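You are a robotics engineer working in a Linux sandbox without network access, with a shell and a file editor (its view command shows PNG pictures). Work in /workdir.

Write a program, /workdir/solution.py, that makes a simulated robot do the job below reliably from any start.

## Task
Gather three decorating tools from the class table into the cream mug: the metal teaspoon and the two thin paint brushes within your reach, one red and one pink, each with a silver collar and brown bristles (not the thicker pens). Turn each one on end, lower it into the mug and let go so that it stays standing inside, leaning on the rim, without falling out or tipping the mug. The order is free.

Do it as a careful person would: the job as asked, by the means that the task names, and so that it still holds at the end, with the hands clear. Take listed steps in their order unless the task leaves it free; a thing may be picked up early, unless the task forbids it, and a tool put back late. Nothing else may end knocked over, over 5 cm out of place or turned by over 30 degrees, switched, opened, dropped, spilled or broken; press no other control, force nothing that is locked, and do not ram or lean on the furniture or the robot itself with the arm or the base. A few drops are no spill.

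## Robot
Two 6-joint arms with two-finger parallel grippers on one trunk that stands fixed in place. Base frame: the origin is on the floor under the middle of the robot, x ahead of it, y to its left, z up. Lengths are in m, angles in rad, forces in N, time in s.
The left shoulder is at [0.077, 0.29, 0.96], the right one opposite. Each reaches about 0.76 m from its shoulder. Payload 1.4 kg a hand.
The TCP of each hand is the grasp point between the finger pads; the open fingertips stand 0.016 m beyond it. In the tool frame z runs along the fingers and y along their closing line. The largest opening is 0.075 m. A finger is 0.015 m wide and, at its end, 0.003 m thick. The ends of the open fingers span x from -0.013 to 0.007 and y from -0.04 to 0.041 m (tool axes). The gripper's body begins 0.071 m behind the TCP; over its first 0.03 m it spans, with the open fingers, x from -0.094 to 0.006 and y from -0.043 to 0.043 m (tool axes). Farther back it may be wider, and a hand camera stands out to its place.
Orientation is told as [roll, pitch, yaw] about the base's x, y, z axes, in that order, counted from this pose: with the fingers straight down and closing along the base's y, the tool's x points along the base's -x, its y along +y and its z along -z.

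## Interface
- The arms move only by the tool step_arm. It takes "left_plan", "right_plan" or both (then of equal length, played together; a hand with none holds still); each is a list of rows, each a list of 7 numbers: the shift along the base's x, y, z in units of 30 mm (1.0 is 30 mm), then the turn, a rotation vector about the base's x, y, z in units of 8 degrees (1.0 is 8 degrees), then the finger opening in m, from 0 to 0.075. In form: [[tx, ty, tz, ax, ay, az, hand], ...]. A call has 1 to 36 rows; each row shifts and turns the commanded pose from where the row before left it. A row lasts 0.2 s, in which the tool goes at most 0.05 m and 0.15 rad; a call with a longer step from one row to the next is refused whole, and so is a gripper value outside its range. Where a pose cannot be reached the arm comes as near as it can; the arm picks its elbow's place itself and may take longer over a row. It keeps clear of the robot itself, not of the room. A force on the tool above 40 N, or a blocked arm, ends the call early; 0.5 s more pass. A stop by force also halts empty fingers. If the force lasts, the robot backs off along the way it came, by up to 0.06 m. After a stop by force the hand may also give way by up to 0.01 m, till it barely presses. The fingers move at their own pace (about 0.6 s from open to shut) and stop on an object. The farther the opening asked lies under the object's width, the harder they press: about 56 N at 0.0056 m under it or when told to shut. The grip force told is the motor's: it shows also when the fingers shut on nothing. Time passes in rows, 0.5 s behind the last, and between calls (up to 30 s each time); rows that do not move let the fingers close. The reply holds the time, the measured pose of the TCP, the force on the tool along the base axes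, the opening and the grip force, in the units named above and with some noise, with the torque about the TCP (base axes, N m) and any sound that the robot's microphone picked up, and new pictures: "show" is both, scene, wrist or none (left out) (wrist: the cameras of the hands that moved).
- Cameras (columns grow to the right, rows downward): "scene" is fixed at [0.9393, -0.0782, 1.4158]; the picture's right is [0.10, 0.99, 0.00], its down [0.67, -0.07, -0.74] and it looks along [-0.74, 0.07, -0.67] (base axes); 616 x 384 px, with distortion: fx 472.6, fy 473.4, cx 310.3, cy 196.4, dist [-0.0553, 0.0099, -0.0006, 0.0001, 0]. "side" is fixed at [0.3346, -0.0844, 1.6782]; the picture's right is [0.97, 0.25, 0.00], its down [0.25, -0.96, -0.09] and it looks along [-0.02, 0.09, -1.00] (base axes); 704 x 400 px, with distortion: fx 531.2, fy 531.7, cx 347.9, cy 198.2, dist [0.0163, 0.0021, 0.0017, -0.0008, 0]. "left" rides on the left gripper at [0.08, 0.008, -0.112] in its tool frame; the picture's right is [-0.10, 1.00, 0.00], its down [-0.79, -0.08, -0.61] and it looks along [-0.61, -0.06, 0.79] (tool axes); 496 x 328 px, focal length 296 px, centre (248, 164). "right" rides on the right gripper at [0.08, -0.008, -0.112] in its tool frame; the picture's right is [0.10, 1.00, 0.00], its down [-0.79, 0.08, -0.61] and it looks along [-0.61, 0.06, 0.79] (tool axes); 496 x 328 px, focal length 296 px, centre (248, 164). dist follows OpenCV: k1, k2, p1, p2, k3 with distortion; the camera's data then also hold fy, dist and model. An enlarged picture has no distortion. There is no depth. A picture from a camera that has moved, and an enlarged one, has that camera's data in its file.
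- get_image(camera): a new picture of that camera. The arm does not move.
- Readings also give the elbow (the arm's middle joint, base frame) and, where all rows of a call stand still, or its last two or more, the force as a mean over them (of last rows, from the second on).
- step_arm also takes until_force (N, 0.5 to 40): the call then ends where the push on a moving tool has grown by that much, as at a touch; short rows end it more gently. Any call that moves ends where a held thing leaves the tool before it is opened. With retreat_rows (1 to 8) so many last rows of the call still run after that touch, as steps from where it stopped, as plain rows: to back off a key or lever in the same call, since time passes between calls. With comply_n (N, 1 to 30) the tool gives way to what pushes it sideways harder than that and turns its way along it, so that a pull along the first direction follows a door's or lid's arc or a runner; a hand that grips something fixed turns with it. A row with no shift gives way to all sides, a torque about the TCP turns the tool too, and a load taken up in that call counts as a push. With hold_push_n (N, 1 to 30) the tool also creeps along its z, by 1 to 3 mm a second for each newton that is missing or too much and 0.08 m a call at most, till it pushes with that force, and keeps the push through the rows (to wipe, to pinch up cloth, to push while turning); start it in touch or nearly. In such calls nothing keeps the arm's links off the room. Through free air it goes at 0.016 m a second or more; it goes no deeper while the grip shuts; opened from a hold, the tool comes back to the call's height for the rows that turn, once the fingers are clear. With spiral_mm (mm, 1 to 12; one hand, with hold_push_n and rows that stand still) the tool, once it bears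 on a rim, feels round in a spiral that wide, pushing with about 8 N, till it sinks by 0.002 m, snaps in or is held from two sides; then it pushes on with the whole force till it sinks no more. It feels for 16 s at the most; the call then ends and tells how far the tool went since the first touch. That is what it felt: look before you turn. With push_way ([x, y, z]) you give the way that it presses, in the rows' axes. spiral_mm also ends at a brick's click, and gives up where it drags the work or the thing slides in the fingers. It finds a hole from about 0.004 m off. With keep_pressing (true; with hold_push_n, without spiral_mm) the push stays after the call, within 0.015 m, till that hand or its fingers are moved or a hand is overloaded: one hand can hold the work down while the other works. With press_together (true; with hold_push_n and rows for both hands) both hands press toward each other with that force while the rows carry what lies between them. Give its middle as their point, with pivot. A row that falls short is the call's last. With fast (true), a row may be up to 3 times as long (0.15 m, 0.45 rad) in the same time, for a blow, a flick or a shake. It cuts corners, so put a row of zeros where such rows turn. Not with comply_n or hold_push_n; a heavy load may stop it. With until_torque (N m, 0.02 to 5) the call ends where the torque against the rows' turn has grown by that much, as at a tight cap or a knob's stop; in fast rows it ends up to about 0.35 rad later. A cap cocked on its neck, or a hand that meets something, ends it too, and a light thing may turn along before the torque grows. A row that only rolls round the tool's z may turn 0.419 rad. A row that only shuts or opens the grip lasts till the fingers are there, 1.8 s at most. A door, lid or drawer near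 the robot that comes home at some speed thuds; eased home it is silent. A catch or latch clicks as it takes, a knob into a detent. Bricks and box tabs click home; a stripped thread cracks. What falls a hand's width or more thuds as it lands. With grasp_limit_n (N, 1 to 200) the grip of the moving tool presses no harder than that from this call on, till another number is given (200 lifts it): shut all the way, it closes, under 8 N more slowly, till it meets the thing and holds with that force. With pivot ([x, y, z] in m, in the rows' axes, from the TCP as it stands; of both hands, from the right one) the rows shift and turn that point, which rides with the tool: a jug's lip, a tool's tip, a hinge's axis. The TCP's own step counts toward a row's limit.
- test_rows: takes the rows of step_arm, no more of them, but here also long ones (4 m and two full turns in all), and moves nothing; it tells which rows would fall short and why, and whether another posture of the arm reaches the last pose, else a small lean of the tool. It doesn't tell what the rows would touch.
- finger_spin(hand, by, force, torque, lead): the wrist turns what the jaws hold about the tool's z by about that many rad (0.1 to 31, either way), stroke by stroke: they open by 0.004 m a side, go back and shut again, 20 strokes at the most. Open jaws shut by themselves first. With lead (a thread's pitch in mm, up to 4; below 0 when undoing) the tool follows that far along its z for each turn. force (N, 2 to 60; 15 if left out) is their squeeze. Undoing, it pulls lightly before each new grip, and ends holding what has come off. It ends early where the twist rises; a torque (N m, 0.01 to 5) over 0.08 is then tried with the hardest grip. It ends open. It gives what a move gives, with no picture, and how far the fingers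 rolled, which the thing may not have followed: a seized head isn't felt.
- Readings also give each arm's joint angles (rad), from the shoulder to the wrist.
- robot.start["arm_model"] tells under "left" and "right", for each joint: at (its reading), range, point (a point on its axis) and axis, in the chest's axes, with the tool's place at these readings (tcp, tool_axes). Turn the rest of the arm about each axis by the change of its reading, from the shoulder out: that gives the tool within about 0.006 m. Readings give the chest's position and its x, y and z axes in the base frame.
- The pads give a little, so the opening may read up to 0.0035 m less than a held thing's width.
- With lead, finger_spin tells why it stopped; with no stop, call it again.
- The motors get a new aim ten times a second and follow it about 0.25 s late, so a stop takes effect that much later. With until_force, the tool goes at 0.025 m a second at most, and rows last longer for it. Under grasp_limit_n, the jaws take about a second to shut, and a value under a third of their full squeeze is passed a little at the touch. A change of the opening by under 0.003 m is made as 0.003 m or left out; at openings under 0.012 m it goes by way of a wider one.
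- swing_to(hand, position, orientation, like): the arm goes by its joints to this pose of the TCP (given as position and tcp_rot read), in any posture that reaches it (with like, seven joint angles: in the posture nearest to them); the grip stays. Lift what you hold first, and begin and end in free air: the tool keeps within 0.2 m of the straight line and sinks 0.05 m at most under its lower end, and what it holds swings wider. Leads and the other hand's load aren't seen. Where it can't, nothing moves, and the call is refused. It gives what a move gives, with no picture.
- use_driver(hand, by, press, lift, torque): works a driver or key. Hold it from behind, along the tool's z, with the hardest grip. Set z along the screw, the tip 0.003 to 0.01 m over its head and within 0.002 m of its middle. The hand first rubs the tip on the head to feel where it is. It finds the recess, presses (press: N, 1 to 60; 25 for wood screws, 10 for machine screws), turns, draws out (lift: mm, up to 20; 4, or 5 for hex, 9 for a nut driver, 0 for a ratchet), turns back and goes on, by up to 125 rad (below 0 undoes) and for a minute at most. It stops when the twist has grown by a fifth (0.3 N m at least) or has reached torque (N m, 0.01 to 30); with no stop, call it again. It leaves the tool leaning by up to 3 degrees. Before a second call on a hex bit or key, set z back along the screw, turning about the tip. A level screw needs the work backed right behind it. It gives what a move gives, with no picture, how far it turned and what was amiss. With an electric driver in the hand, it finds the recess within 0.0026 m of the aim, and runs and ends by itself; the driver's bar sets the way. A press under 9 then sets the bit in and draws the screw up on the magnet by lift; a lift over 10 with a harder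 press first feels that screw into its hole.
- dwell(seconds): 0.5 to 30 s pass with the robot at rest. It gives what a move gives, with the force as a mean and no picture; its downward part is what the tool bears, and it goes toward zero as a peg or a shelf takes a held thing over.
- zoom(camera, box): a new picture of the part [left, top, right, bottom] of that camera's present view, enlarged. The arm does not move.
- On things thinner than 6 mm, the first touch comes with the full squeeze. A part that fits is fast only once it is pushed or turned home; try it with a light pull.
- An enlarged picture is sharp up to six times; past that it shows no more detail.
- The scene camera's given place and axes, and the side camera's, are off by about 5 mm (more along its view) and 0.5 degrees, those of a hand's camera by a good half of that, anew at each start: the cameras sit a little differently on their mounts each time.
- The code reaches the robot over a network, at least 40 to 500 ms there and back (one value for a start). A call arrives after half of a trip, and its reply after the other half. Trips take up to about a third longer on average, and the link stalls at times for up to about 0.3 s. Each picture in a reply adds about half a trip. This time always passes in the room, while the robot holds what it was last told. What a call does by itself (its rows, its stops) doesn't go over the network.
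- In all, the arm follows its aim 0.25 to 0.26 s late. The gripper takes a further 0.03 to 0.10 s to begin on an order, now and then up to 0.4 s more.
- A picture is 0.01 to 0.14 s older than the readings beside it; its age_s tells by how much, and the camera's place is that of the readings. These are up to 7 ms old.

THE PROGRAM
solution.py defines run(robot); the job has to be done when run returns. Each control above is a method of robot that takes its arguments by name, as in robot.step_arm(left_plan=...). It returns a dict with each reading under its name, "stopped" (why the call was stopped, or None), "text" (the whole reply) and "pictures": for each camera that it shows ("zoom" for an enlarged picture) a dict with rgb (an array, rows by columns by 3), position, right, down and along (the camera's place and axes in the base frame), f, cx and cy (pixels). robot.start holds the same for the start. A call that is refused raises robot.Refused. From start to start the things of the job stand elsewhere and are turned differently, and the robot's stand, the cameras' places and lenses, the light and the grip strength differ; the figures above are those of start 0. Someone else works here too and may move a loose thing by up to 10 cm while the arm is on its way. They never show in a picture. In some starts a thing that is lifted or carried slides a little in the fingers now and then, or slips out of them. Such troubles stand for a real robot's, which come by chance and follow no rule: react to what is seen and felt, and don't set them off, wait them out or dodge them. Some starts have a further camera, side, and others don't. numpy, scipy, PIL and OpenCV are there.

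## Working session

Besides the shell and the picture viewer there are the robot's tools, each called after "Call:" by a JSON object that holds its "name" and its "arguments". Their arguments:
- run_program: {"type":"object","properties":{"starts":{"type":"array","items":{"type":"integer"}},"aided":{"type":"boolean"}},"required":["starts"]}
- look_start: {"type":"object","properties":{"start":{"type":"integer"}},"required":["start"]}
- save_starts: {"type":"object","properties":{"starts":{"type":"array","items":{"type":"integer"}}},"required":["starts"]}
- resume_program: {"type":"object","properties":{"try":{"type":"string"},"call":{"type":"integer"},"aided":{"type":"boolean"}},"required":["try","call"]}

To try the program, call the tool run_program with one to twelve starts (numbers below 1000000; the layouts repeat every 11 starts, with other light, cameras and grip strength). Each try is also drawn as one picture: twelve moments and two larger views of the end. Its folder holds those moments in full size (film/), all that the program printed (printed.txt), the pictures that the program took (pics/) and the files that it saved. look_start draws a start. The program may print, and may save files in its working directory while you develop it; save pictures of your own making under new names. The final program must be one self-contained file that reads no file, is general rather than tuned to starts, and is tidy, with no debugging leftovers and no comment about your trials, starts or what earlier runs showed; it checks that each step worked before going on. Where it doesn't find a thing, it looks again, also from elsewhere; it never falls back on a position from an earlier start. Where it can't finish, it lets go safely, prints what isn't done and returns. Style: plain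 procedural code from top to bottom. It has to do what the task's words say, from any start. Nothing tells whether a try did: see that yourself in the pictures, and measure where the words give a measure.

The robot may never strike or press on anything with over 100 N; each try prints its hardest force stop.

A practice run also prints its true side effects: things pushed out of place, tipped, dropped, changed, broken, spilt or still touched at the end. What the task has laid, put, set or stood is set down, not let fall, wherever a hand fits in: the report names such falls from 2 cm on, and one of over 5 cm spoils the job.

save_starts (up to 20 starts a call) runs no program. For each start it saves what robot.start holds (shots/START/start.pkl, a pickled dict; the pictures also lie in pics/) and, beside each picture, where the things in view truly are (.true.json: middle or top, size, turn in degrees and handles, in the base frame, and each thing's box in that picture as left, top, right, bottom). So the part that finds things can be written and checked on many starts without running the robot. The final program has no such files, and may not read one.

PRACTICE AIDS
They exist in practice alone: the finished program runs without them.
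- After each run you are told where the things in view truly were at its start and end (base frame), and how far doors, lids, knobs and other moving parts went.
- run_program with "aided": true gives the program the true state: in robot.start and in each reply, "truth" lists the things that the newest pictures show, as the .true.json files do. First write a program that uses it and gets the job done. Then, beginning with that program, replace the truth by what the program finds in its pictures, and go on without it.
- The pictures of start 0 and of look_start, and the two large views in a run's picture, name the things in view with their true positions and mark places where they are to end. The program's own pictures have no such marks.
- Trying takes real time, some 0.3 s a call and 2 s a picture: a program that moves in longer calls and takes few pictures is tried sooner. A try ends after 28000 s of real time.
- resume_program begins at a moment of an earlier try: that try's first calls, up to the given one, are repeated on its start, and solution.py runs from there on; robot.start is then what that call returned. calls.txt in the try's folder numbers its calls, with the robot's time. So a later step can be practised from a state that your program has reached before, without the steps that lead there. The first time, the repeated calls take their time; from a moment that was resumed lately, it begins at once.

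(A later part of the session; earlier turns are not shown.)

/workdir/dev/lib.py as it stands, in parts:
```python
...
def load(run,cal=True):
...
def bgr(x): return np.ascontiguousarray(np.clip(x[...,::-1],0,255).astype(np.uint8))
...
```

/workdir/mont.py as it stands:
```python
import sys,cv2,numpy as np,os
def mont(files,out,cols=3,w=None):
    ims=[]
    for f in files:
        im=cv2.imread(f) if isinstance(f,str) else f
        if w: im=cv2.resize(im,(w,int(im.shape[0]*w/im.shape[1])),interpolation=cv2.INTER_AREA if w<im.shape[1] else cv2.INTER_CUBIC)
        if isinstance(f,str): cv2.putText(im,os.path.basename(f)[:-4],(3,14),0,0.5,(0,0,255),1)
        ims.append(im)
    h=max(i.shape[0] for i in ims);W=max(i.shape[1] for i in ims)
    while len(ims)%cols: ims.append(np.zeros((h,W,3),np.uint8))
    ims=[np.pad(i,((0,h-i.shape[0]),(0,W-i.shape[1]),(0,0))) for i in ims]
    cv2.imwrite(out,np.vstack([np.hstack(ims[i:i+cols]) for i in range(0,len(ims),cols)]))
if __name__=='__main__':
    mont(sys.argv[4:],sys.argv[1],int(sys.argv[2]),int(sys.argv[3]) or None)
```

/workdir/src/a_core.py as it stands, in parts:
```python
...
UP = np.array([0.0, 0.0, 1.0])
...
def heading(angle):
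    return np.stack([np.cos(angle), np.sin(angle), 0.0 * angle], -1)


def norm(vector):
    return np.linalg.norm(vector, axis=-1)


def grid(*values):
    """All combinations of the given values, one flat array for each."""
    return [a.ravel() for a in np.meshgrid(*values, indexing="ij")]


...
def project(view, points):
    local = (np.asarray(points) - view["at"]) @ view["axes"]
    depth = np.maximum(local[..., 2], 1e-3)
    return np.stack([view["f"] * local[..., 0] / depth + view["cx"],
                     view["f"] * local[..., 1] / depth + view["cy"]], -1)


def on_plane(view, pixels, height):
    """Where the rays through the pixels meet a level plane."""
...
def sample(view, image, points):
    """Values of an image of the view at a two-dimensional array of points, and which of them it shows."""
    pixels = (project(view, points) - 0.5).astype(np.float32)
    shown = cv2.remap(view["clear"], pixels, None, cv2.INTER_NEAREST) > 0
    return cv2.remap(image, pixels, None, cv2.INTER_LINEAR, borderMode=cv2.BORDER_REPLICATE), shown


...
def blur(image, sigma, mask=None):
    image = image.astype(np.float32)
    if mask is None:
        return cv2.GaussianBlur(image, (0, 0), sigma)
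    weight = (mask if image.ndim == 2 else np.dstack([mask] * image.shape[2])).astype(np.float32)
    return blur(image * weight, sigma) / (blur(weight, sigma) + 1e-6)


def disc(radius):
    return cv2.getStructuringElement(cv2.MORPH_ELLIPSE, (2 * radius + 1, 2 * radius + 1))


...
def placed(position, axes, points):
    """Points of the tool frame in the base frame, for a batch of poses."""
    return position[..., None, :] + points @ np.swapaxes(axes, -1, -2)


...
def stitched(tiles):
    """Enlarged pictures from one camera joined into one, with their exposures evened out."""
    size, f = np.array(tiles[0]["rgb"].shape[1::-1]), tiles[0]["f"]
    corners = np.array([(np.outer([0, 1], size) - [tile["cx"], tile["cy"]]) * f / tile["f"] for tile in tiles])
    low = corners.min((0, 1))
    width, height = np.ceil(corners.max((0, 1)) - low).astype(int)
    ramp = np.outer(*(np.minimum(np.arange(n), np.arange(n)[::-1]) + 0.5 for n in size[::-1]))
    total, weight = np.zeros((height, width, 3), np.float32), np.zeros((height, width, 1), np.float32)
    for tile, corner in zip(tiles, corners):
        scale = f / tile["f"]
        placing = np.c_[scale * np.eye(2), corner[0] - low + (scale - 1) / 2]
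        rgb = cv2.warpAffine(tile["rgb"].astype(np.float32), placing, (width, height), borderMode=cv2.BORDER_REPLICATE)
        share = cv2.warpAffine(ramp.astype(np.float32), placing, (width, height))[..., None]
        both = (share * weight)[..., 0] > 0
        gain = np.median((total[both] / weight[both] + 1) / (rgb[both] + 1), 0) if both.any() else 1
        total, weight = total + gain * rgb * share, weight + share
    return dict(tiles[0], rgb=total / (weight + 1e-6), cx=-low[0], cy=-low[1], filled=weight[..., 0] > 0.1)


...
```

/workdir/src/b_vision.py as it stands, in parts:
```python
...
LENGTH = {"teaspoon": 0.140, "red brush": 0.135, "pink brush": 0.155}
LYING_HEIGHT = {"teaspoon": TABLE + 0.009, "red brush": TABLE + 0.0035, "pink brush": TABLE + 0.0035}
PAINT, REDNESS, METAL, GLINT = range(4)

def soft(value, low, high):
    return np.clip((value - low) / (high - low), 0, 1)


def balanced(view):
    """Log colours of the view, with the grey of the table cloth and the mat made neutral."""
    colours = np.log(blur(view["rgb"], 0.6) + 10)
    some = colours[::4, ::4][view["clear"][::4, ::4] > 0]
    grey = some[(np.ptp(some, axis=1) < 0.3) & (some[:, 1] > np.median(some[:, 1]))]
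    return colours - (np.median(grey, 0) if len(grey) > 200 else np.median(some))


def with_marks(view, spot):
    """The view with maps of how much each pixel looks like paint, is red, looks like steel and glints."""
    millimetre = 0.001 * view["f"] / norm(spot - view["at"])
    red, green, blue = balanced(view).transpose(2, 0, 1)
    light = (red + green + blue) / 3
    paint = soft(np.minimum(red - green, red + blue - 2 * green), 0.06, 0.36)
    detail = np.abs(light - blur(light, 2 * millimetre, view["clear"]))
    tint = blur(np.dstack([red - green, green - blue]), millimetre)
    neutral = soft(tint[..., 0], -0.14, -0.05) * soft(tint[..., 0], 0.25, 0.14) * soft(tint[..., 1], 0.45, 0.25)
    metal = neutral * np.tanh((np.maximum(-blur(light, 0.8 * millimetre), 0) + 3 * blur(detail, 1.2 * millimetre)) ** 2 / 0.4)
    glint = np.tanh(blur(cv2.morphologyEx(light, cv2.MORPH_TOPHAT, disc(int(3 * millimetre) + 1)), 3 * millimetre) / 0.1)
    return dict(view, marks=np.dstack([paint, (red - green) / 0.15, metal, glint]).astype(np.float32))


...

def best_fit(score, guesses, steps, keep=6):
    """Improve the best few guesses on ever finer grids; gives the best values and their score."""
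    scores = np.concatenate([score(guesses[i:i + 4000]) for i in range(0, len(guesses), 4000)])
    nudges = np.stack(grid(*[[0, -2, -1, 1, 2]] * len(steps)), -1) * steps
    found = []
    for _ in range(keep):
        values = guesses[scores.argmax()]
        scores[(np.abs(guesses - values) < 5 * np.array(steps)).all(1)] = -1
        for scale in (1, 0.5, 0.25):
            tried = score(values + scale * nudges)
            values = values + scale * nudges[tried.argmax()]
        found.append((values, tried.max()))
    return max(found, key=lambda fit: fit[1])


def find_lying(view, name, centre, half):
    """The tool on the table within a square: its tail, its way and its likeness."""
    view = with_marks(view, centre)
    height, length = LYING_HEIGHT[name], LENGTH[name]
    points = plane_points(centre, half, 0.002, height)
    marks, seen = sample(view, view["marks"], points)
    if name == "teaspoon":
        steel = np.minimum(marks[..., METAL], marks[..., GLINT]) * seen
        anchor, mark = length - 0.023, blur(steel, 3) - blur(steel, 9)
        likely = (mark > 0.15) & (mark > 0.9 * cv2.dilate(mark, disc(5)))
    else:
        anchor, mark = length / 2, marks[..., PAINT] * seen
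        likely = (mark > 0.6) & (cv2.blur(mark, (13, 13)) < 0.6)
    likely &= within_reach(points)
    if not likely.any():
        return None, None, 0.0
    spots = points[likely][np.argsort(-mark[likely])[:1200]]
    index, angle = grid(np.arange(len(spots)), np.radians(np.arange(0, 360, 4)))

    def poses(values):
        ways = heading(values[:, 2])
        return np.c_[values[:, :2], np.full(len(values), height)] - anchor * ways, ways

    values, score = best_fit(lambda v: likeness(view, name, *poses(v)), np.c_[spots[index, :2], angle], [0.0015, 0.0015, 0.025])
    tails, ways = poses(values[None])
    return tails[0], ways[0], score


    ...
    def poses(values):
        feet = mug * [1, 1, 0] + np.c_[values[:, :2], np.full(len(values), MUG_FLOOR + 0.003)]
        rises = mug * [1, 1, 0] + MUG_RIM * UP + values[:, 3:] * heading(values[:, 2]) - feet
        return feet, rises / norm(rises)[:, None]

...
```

View /workdir/v/m.png

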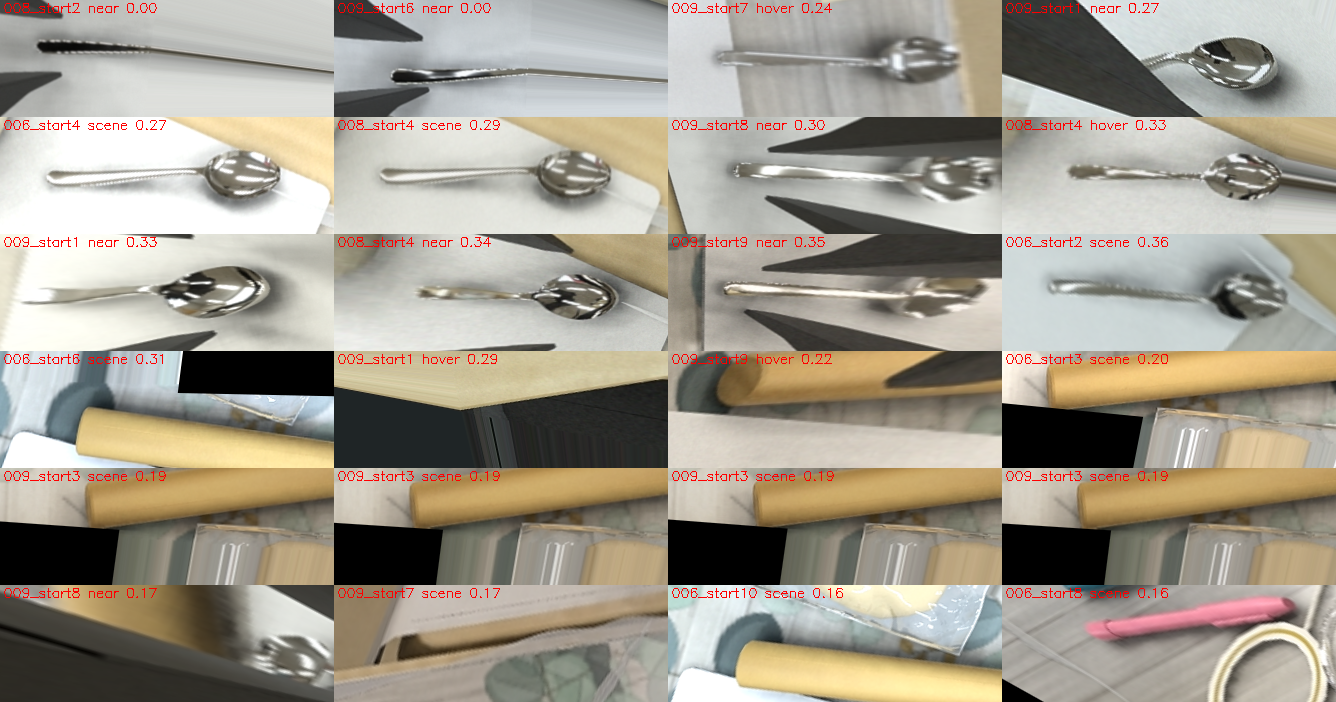

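```bash
cd /workdir && python3 - <<'EOF'
p='src/b_vision.py';s=open(p).read()
a=s.index('def with_marks');b=s.index('def best_fit')
s=s[:a]+'''def standing_out(colours, size):
    """How far each pixel's log colour lies from the median of its surround."""
    levels = np.clip(64 * colours + 190, 0, 255).astype(np.uint8)
    return cv2.absdiff(levels, cv2.medianBlur(levels, 2 * int(size / 2) + 3)).max(2) / 64


def with_marks(view, spot):
    """The view with maps of how much each pixel looks like paint, is red, is part of something thin and glints."""
    millimetre = 0.001 * view["f"] / norm(spot - view["at"])
    colours = balanced(view)
    red, green, blue = colours.transpose(2, 0, 1)
    paint = soft(np.minimum(red - green, red + blue - 2 * green), 0.06, 0.36)
    thin = np.tanh(blur(standing_out(colours, 20 * millimetre), 0.8 * millimetre) / 0.2) * (1 - paint)
    tint = blur(np.dstack([red - green, green - blue]), 2 * millimetre)
    neutral = soft(tint[..., 0], -0.14, -0.05) * soft(tint[..., 0], 0.3, 0.18) * soft(tint[..., 1], 0.55, 0.35)
    glint = neutral * np.tanh(blur(standing_out(colours, 10 * millimetre), 2.5 * millimetre) / 0.15)
    return dict(view, marks=np.dstack([paint, (red - green) / 0.15, thin, glint]).astype(np.float32))


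def tool_parts(name):
    """Each part's mark, stations along the tool, offsets of its inside and surround, and weight.

    A negative weight stands for places where the mark has to be absent.
    """
    length = LENGTH[name]
    if name == "teaspoon":
        return [(THIN, np.linspace(0.003, 0.088, 15), 0.0015, 0.01, 1),
                (GLINT, np.linspace(0.105, 0.131, 5), 0.007, 0.024, 1),
                (THIN, np.array([-0.011, -0.007, -0.003]), 0.0, 0.01, -0.5),
                (THIN, length + np.array([0.005, 0.009, 0.013]), 0.0, 0.01, -0.5)]
    return [(PAINT, np.linspace(0.003, length - 0.037, 16), 0.001, 0.007, 1),
            (THIN, length - np.array([0.028, 0.023, 0.018]), 0.001, 0.008, 0.2),
            (REDNESS, length - np.array([0.009, 0.006]), 0.0, 0.007, 0.4),
            (PAINT, np.r_[-0.008, -0.003, length - np.array([0.031, 0.025, 0.019])], 0.0, 0.02, -1)]


def likeness(view, name, tails, ways, ups, in_sight=None):
    """How well a marked view shows the tool in each of the poses, from 0 to 1."""
    across = np.cross(tails - view["at"], ways)
    across /= norm(across)[:, None]
    result = np.ones(len(tails))
    for mark, stations, inside, outside, weight in tool_parts(name):
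        arch = np.interp(stations, *SPOON_ARCH) * (name == "teaspoon")
        spine = tails[:, None] + stations[:, None] * ways[:, None] + arch[:, None] * ups[:, None]
        points = spine[:, :, None] + np.array([-inside, inside, -outside, outside])[:, None] * across[:, None, None]
        values, shown = sample(view, view["marks"], points.reshape(len(tails), -1, 3))
        values, shown = values.reshape(len(tails), -1, 4, 4), shown.reshape(len(tails), -1, 4)
        seen = shown[..., :2].all(-1) if in_sight is None else shown[..., :2].all(-1) & in_sight(spine)
        contrast = np.clip(values[..., :2, mark].mean(-1) - (values[..., 2:, mark] * shown[..., 2:]).max(-1), 0, 1)
        evidence = np.where(seen, contrast if weight > 0 else 1 - contrast, 0.3 if weight > 0 else 0.8).mean(1)
        if mark == PAINT and weight > 0:
            redder = soft((values[..., :2, REDNESS].mean(-1) * seen).max(1), 3.5, 4.4)
            evidence *= 0.5 + 0.5 * (redder if name == "red brush" else 1 - redder)
        result *= 1 - abs(weight) * (1 - evidence)
    return result


'''+s[b:]
s=s.replace("PAINT, REDNESS, METAL, GLINT = range(4)","SPOON_ARCH = [0, 0.022, 0.085, 0.1], [-0.0035, -0.006, 0.0055, 0]\nPAINT, REDNESS, THIN, GLINT = range(4)")
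s=s.replace('''        steel = np.minimum(marks[..., METAL], marks[..., GLINT]) * seen
''','''        steel = marks[..., GLINT] * seen
''')
s=s.replace('''- anchor * ways, ways
''','''- anchor * ways, ways, UP[None]
''').replace("tails, ways = poses(values[None])\n    return tails[0], ways[0], score","tails, ways, _ = poses(values[None])\n    return tails[0], ways[0], score")
open(p,'w').write(s)
p='src/a_core.py';s=open(p).read()
s=s.replace('''    return dict(tiles[0], rgb=total / (weight + 1e-6), cx=-low[0], cy=-low[1], filled=weight[..., 0] > 0.1)''','''    rgb = np.where(weight > 0.1, total / (weight + 1e-6), np.median(tiles[0]["rgb"], (0, 1)))
    return dict(tiles[0], rgb=rgb, cx=-low[0], cy=-low[1], filled=weight[..., 0] > 0.1)''')
open(p,'w').write(s)
EOF
python3 mkbench.py 008 009; time python3 t17.py
```

```text
406
scene pos [0.34 0.34 0.35 0.37 0.45 0.46 0.47 0.48 0.48 0.5  0.51 0.52 0.54 0.55 0.55 0.56 0.56 0.56 0.59 0.59 0.6  0.61 0.65 0.65 0.66 0.66 0.67 0.67 0.69 0.71]
   bad [('006_start2', np.float64(0.45), array([16.948,  6.044]), np.float64(5.000000000000064)), ('006_start5', np.float64(0.46), array([ 8.777, 11.301]), np.float64(7.000000000000024)), ('008_start2', np.float64(0.51), array([20.198,  8.044]), np.float64(5.000000000000064)), ('009_start5', np.float64(0.47), array([7.587, 9.388]), np.float64(6.641901378043177))]
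   neg [0.46 0.46 0.45 0.45 0.42 0.4  0.4  0.4  0.39 0.39]
hover pos [0.27 0.31 0.4  0.44 0.47 0.48 0.5  0.53 0.56 0.57 0.6  0.61 0.62 0.63 0.69 0.69]
   bad [('008_start2', np.float64(0.44), array([21.012,  8.935]), np.float64(2.0742958658702553)), ('009_start1', np.float64(0.56), array([  6.601, -29.798]), np.float64(1.2838027560865222))]
   neg [0.33 0.28 0.24 0.19 0.18 0.17 0.16 0.16 0.15 0.15]
near pos [0.   0.   0.25 0.36 0.4  0.41 0.46 0.5  0.51 0.51 0.53 0.54 0.54 0.55 0.56 0.71]
   bad [('008_start1', np.float64(0.71), array([  3.822, -26.655]), np.float64(0.0742958658645875)), ('008_start2', 0.0, None, None), ('009_start5', np.float64(0.55), array([12.503, 16.575]), np.float64(3.7771124023891223)), ('009_start6', 0.0, None, None), ('009_start9', np.float64(0.5), array([4.126, 4.167]), np.float64(5.209506890216193))]
   neg [0.27 0.25 0.24 0.24 0.23 0.21 0.2  0.19 0.17 0.17]
real	1m13.823s
user	2m19.724s
sys	0m3.262s
```

View /workdir/v/m.png

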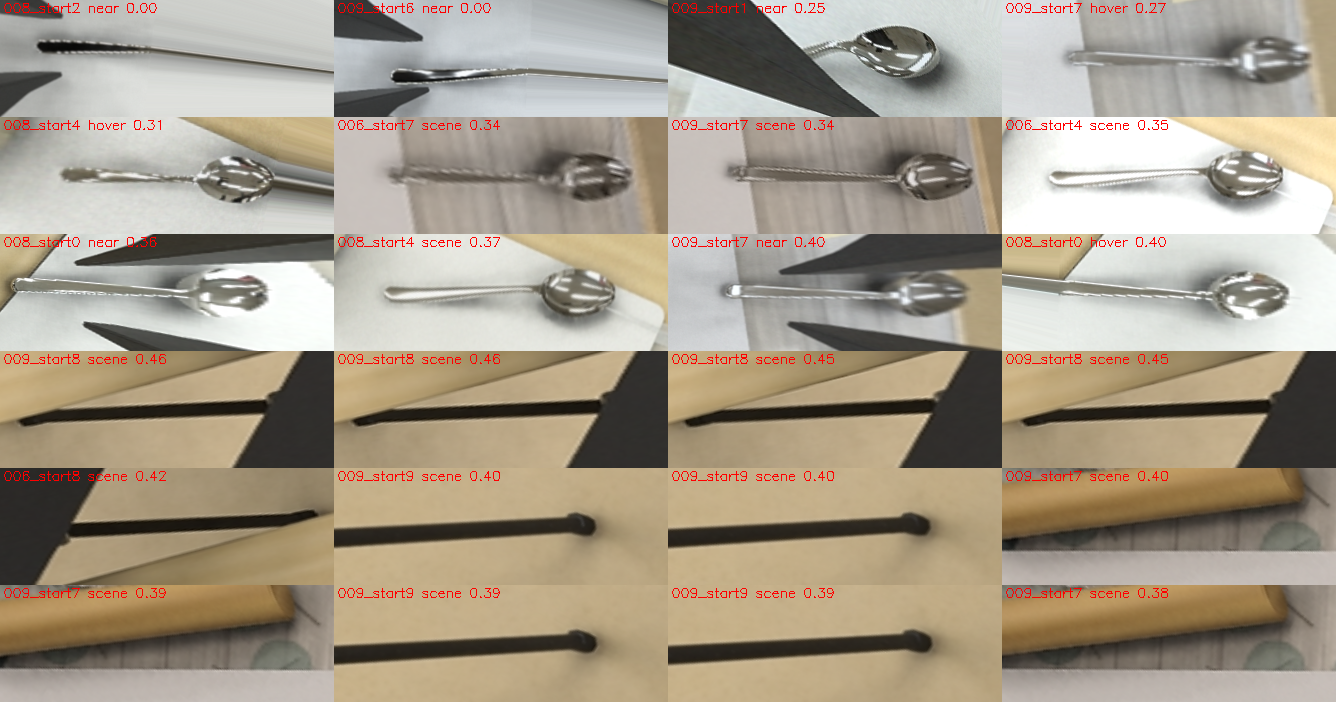

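```bash
cd /workdir && python3 - <<'EOF'
p='src/b_vision.py';s=open(p).read()
s=s.replace('''    return dict(view, marks=np.dstack([paint, (red - green) / 0.15, thin, glint]).astype(np.float32))
''','''    down, right = np.gradient(blur(colours, 0.25 * millimetre), 1 / millimetre, axis=(0, 1))
    edges = blur(np.dstack([part.mean(2) for part in (down ** 2 - right ** 2, -2 * down * right, down ** 2 + right ** 2)]), 0.8 * millimetre)
    return dict(view, marks=np.dstack([paint, (red - green) / 0.15, thin, glint]).astype(np.float32),
                edges=edges[..., :2] / (edges[..., 2:] + EDGE ** 2))
''')
s=s.replace('''        return [(THIN, np.linspace(0.003, 0.088, 15), 0.0015, 0.01, 1),
                (GLINT, np.linspace(0.105, 0.131, 5), 0.007, 0.024, 1),''','''        return [(THIN, np.linspace(0.003, 0.088, 10), 0.0015, 0.01, 0.7),
                (GLINT, np.linspace(0.105, 0.131, 4), 0.007, 0.024, 0.8),''')
s=s.replace('''def likeness(view,''','''def outline_match(view, points, in_sight):
    """How well the picture's edges run along each of the lines of points."""
    middles = (points[:, 1:] + points[:, :-1]) / 2
    edges, seen = sample(view, view["edges"], middles)
    run = np.diff(project(view, points), axis=1) @ [1, 1j]
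    agreement = np.real((edges @ [1, -1j]) * (run / (np.abs(run) + 1e-6)) ** 2)
    return np.maximum(np.where(seen & in_sight(middles), agreement, 0.2).mean(1), 0)


def likeness(view,''')
s=s.replace("def likeness(view, name, tails, ways, ups, in_sight=None):","def likeness(view, name, tails, ways, ups, in_sight=lambda points: True):")
s=s.replace("seen = shown[..., :2].all(-1) if in_sight is None else shown[..., :2].all(-1) & in_sight(spine)","seen = shown[..., :2].all(-1) & in_sight(spine)")
s=s.replace('''        result *= 1 - abs(weight) * (1 - evidence)
    return result
''','''        result *= 1 - abs(weight) * (1 - evidence)
    if name == "teaspoon":
        axes = np.stack(np.broadcast_arrays(ways, np.cross(ups, ways), ups), -1)
        left, right, bowl = (outline_match(view, placed(tails, axes, line), in_sight) for line in SPOON_OUTLINE)
        result = np.sqrt(result * (left + right) / 2 * bowl)
    return result
''')
s=s.replace('''PAINT, REDNESS, THIN, GLINT = range(4)''','''SPOON_OUTLINE = [np.stack([along, side * np.interp(along, [0.015, 0.08], [0.004, 0.002]), np.interp(along, *SPOON_ARCH)], -1)
                 for along in [np.linspace(0.002, 0.09, 10)] for side in (1, -1)]
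SPOON_OUTLINE.append([0.1175, 0, 0.001] + [0.0225, 0.014, 0] * heading(np.linspace(-2.8, 2.8, 21)))
PAINT, REDNESS, THIN, GLINT = range(4)
EDGE = 0.05''')
s=s.replace("np.radians(np.arange(0, 360, 4))","np.radians(np.arange(0, 360, 3))")
open(p,'w').write(s)
EOF
time python3 t17.py
```

```text
scene pos [0.29 0.36 0.38 0.39 0.43 0.45 0.46 0.47 0.48 0.5  0.51 0.51 0.53 0.53 0.55 0.55 0.56 0.56 0.57 0.57 0.58 0.59 0.59 0.6  0.63 0.64 0.65 0.68 0.69 0.69]
   bad []
   neg [0.31 0.31 0.3  0.3  0.3  0.3  0.3  0.3  0.3  0.29]
hover pos [0.34 0.36 0.37 0.38 0.38 0.4  0.44 0.45 0.46 0.48 0.49 0.51 0.53 0.57 0.57 0.65]
   bad [('008_start2', np.float64(0.34), array([21.026,  9.003]), np.float64(0.9257041341296721)), ('009_start1', np.float64(0.4), array([  6.214, -25.366]), np.float64(2.3580986219567963))]
   neg [0.29 0.29 0.29 0.24 0.24 0.23 0.2  0.19 0.18 0.16]
near pos [0.   0.   0.19 0.26 0.27 0.32 0.34 0.36 0.37 0.37 0.39 0.47 0.47 0.48 0.49 0.64]
   bad [('008_start1', np.float64(0.64), array([  2.698, -24.125]), np.float64(1.2838027560862382)), ('008_start2', 0.0, None, None), ('009_start5', np.float64(0.39), array([24.77 , 17.966]), np.float64(3.641901378043244)), ('009_start6', 0.0, None, None)]
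   neg [0.34 0.27 0.26 0.25 0.22 0.21 0.21 0.21 0.2  0.19]
real	1m45.823s
user	3m23.106s
sys	0m4.314s
```

View /workdir/v/m.png

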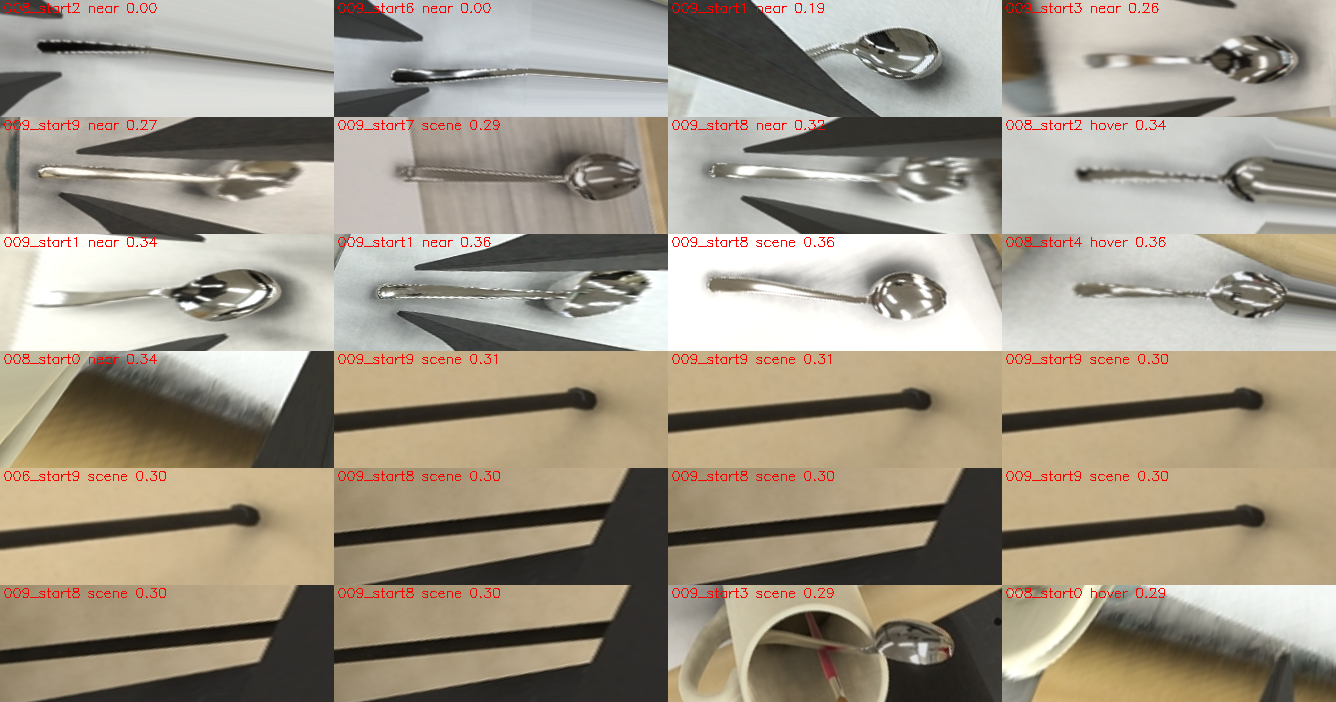

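```bash
cd /workdir && cat > t18.py <<'EOF'
exec(open('dev/lib.py').read())
B=pickle.load(open('dev/bench.pkl','rb'));R=pickle.load(open('dev/t17.pkl','rb'));name='teaspoon'
def parts(v,tl,w):
    v=with_marks(v,tl);tails,ways,ups=tl[None],w[None],UP[None];o=[]
    across=np.cross(tails-v['at'],ways);across/=norm(across)[:,None]
    for mark,stations,inside,outside,weight in tool_parts(name):
        spine=tails[:,None]+stations[:,None]*ways[:,None]+np.interp(stations,*SPOON_ARCH)[:,None]*UP
        pts=spine[:,:,None]+np.array([-inside,inside,-outside,outside])[:,None]*across[:,None,None]
        val=sample(v,v['marks'],pts.reshape(1,-1,3))[0].reshape(-1,4,4)[...,mark];o+=[val[:,:2].mean(),val[:,2:].max(1).mean()]
    axes=np.stack(np.broadcast_arrays(ways,np.cross(ups,ways),ups),-1)
    return np.array(o+[outline_match(v,placed(tails,axes,l),lambda p:True)[0] for l in SPOON_OUTLINE]),v
ims=[]
def crop(v,tl,w):
    a,h=np.meshgrid(np.arange(-0.02,0.16,0.0005),np.arange(-0.028,0.028,0.0005));P=tl+a[...,None]*w+h[...,None]*np.cross(UP,w)
    m=sample(v,v['marks'],P)[0];e=norm(sample(v,v['edges'],P)[0]);im=bgr(sample(v,v['rgb'],P)[0])
    ax=np.stack([w,np.cross(UP,w),UP],-1)
    for l in SPOON_OUTLINE:
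        q=(on_plane(v,project(v,tl+l@ax.T),tl[2])-tl)@ax
        for x in q: cv2.circle(im,(int((x[0]+0.02)/0.0005),int((x[1]+0.028)/0.0005)),1,(0,0,255),-1)
    ims.extend([im]+[bgr(np.dstack([255*x]*3)) for x in(m[...,2],m[...,3],e)])
seen=set()
for k,pos,neg in sorted([x for x in R if x[1] and x[1][1] is not None and B[x[0]]['tag']!='near'],key=lambda x:x[1][0])[:7]:
    v=dict(B[k]['view'],rgb=B[k]['view']['rgb'].astype(np.float32));t=B[k]['truth'][name];tl,w,s=find_lying(v,name,t[0]+0.047*t[1],0.025)
    o,v=parts(v,tl,w);print('pos',B[k]['run'],B[k]['tag'],round(s,2),o.round(2));crop(v,tl,w)
for k,pos,neg in sorted(R,key=lambda x:-x[2][0]):
    key=B[k]['run'][4:]+B[k]['tag']
    if key in seen or B[k]['tag']=='near': continue
    seen.add(key);v=dict(B[k]['view'],rgb=B[k]['view']['rgb'].astype(np.float32));o,v=parts(v,neg[1],neg[2]);print('neg',B[k]['run'],B[k]['tag'],round(neg[0],2),o.round(2))
    if len(seen)>7: break
mont(ims,'v/m.png',4)
EOF
python3 t18.py
```

```text
pos 009_start7 scene 0.29 [0.75 0.26 0.86 0.19 0.01 0.04 0.89 0.74 0.66 0.45 0.38]
pos 008_start2 hover 0.34 [0.78 0.07 0.78 0.09 0.07 0.07 0.14 0.77 0.71 0.54 0.29]
pos 009_start8 scene 0.36 [0.77 0.2  0.88 0.06 0.5  0.05 0.03 0.09 0.71 0.76 0.4 ]
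pos 008_start4 hover 0.36 [0.77 0.14 0.86 0.3  0.07 0.08 0.75 0.62 0.66 0.46 0.52]
pos 009_start7 hover 0.37 [0.65 0.35 0.92 0.22 0.19 0.06 0.31 0.33 0.65 0.78 0.57]
pos 009_start3 hover 0.38 [0.73 0.14 0.84 0.05 0.17 0.16 0.27 0.19 0.54 0.47 0.47]
pos 006_start8 scene 0.38 [0.82 0.19 0.86 0.05 0.54 0.06 0.02 0.07 0.81 0.73 0.39]
neg 009_start9 scene 0.31 [0.99 0.11 0.35 0.07 0.96 0.78 0.15 0.08 0.81 0.71 0.23]
neg 009_start8 scene 0.3 [0.98 0.23 0.64 0.15 0.78 0.81 0.08 0.08 0.86 0.69 0.22]
neg 009_start3 scene 0.29 [0.6  0.75 0.9  0.17 0.51 0.64 0.44 0.35 0.56 0.42 0.72]
neg 008_start0 hover 0.29 [0.92 0.31 0.36 0.32 0.29 0.76 0.07 0.64 0.62 0.36 0.39]
neg 009_start3 hover 0.29 [0.95 0.2  0.47 0.34 0.54 0.7  0.08 0.32 0.68 0.54 0.44]
neg 009_start8 hover 0.29 [0.93 0.25 0.4  0.14 0.67 0.83 0.29 0.97 0.76 0.55 0.42]
neg 008_start2 scene 0.28 [0.76 0.5  0.33 0.1  0.14 0.24 0.43 0.52 0.65 0.7  0.34]
neg 006_start7 scene 0.27 [0.93 0.16 0.32 0.04 0.94 0.79 0.2  0.72 0.72 0.65 0.24]
```

View /workdir/v/m.png

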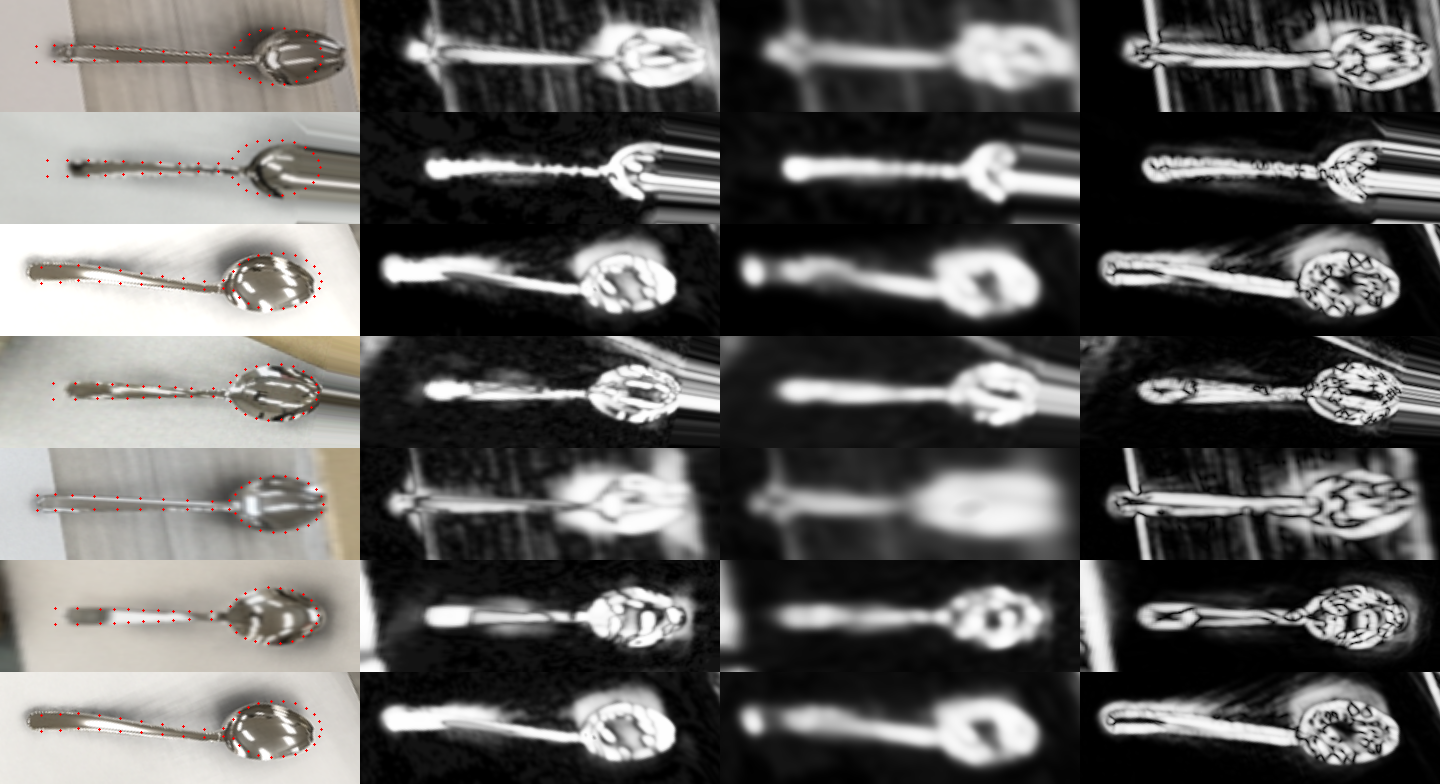

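```bash
cd /workdir && cat > t19.py <<'EOF'
exec(open('dev/lib.py').read())
from scipy.optimize import minimize
B=pickle.load(open('dev/bench.pkl','rb'));R=pickle.load(open('dev/t17.pkl','rb'));name='teaspoon'
D=[]
for k,pos,neg in R:
    b=B[k]
    if not pos or pos[1] is None or b['tag']=='near' or b['truth'][name][2:] and b['truth'][name][2]['tilt']>2: continue
    c,u=b['truth'][name][:2];v=with_marks(dict(b['view'],rgb=b['view']['rgb'].astype(np.float32)),c)
    D.append([v,np.r_[c[:2]+pos[1]/1000,np.arctan2(u[1],u[0])]])
print(len(D))
def lines(p):
    t0,t1,t2,bh,bp,bs,ba,bb,w0,w1=p/1000
    along=np.linspace(0.002,0.09,16);arch=[0,0.022,0.085,0.1],[t0,t1,t2,bh+bp]
    L=[np.stack([along,s*np.interp(along,[0.015,0.08],[w0,w1]),np.interp(along,*arch)],-1) for s in(1,-1)]
    a=np.linspace(-2.8,2.8,25);L.append(np.stack([bs+ba*np.cos(a),bb*np.sin(a),bh-bp*np.cos(a)],-1))
    a=np.linspace(1.7,4.58,5);L.append(np.stack([w0+w0*np.cos(a),w0*np.sin(a),0*a+t0],-1))
    return L
def sc(v,vals,L):
    w=heading(vals[:,2]);tl=np.c_[vals[:,:2],np.full(len(vals),0.739)]-0.07*w;ax=np.stack(np.broadcast_arrays(w,np.cross(UP,w),UP),-1)
    return np.stack([outline_match(v,placed(tl,ax,l),lambda p:True) for l in L],-1)
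W=np.array([0.5,0.5,1.2,0.3])
def fitall(p,wide=False):
    L=lines(p);tot=[]
    for d in D:
        v,x=d;u=heading(x[2]);n=heading(x[2]+np.pi/2)
        for rng in ([(0.002,8,0.001,3,0.02,3)] if wide else [])+[(0.0005,3,0.0004,2,0.006,2)]:
            a,b,c=grid(*[rng[i]*np.arange(-rng[i+1],rng[i+1]+1) for i in(0,2,4)])
            vals=x+a[:,None]*u+b[:,None]*n+c[:,None]*[0,0,1];s=sc(v,vals,L);x=vals[(s@W).argmax()]
        if wide: d[1]=x
        tot.append(s[(s@W).argmax()])
    return np.array(tot)
p=np.array([-3.5,-6,5.5,1,0,117.5,22.5,14,4,2.])
for it in range(5):
    t=fitall(p,True);best=(t@W).mean();print(p,t.mean(0),t.min(0),best)
    for i in range(len(p)):
        for dlt in(1,-1):
            while True:
                q=p.copy();q[i]+=dlt*(1 if it<2 else 0.5);s=(fitall(q)@W).mean()
                if s>best: best,p=s,q
                else: break
EOF
time python3 t19.py
```

```text
36
[ -3.5  -6.    5.5   1.    0.  117.5  22.5  14.    4.    2. ] [0.796 0.741 0.62  0.545] [0.57  0.429 0.268 0.155] 1.6758083906492567
[ -5.5  -7.    5.5   1.    0.  117.5  23.5  15.    4.    1. ] [0.797 0.771 0.651 0.542] [0.469 0.485 0.469 0.169] 1.7279890351948402
[ -6.5  -7.    6.5   0.    0.  117.5  23.5  15.    4.    1. ] [0.797 0.772 0.656 0.536] [0.481 0.459 0.461 0.152] 1.7325155567507007
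[ -7.   -8.5   6.    0.    0.  117.5  23.   15.    4.    0.5] [0.795 0.779 0.654 0.551] [0.473 0.458 0.47  0.165] 1.7369039802855317
[ -7.   -8.5   5.5   0.    0.  117.5  23.   14.5   4.    0.5] [0.796 0.781 0.651 0.556] [0.47  0.479 0.443 0.165] 1.736876770388901
real	0m28.007s
user	0m25.875s
sys	0m2.258s
```

```bash
cd /workdir && python3 - <<'EOF'
p='src/b_vision.py';s=open(p).read()
s=s.replace("[-0.0035, -0.006, 0.0055, 0]","[-0.0055, -0.007, 0.006, 0.0005]").replace("[0.004, 0.002]","[0.004, 0.0015]").replace("[0.1175, 0, 0.001] + [0.0225, 0.014, 0]","[0.1175, 0, 0.0005] + [0.023, 0.0145, 0]")
s=s.replace("for scale in (1, 0.5, 0.25):","for scale in (2, 1, 1, 0.5, 0.25):")
s=s.replace("(GLINT, np.linspace(0.105, 0.131, 4), 0.007, 0.024, 0.8),","(GLINT, np.linspace(0.105, 0.131, 4), 0.007, 0.024, 1),")
s=s.replace("result = np.sqrt(result * (left + right) / 2 * bowl)","result = np.sqrt(result * (left + right) / 2 * soft(bowl, 0.1, 0.7))")
s=s.replace("(THIN, length + np.array([0.005, 0.009, 0.013]), 0.0, 0.01, -0.5)]","]").replace("(THIN, np.array([-0.011, -0.007, -0.003]), 0.0, 0.01, -0.5),\n                ]","(THIN, np.array([-0.013, -0.009, -0.005]), 0.0, 0.01, -0.5)]")
s=s.replace("likely = (mark > 0.15) & (mark > 0.9 * cv2.dilate(mark, disc(5)))","likely = (mark > 0.2) & (mark > 0.9 * cv2.dilate(mark, disc(5)))").replace("blur(steel, 3) - blur(steel, 9)","blur(steel, 4) - blur(steel, 12)")
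s=s.replace("[:1200]","[:600]")
open(p,'w').write(s)
EOF
time python3 t17.py
```

```text
scene pos [0.45 0.5  0.51 0.6  0.6  0.62 0.64 0.64 0.64 0.64 0.67 0.68 0.68 0.68 0.68 0.7  0.7  0.71 0.71 0.72 0.73 0.74 0.75 0.76 0.76 0.76 0.77 0.78 0.81 0.83]
   bad []
   neg [0.41 0.41 0.41 0.38 0.36 0.36 0.35 0.33 0.29 0.29]
hover pos [0.42 0.43 0.46 0.47 0.47 0.49 0.55 0.55 0.56 0.58 0.62 0.62 0.64 0.68 0.69 0.82]
   bad []
   neg [0.28 0.28 0.24 0.23 0.21 0.2  0.19 0.19 0.17 0.13]
near pos [0.   0.   0.31 0.31 0.31 0.36 0.41 0.41 0.42 0.47 0.48 0.55 0.56 0.59 0.62 0.79]
   bad [('008_start1', np.float64(0.79), array([  2.885, -25.034]), np.float64(1.371479329351571)), ('008_start2', 0.0, None, None), ('009_start1', np.float64(0.47), array([  4.464, -26.366]), np.float64(2.3580986219567963)), ('009_start5', np.float64(0.48), array([25.418, 18.068]), np.float64(3.4591559026165006)), ('009_start6', 0.0, None, None)]
   neg [0.35 0.24 0.24 0.22 0.22 0.21 0.2  0.18 0.18 0.15]
real	1m16.750s
user	2m22.030s
sys	0m4.629s
```

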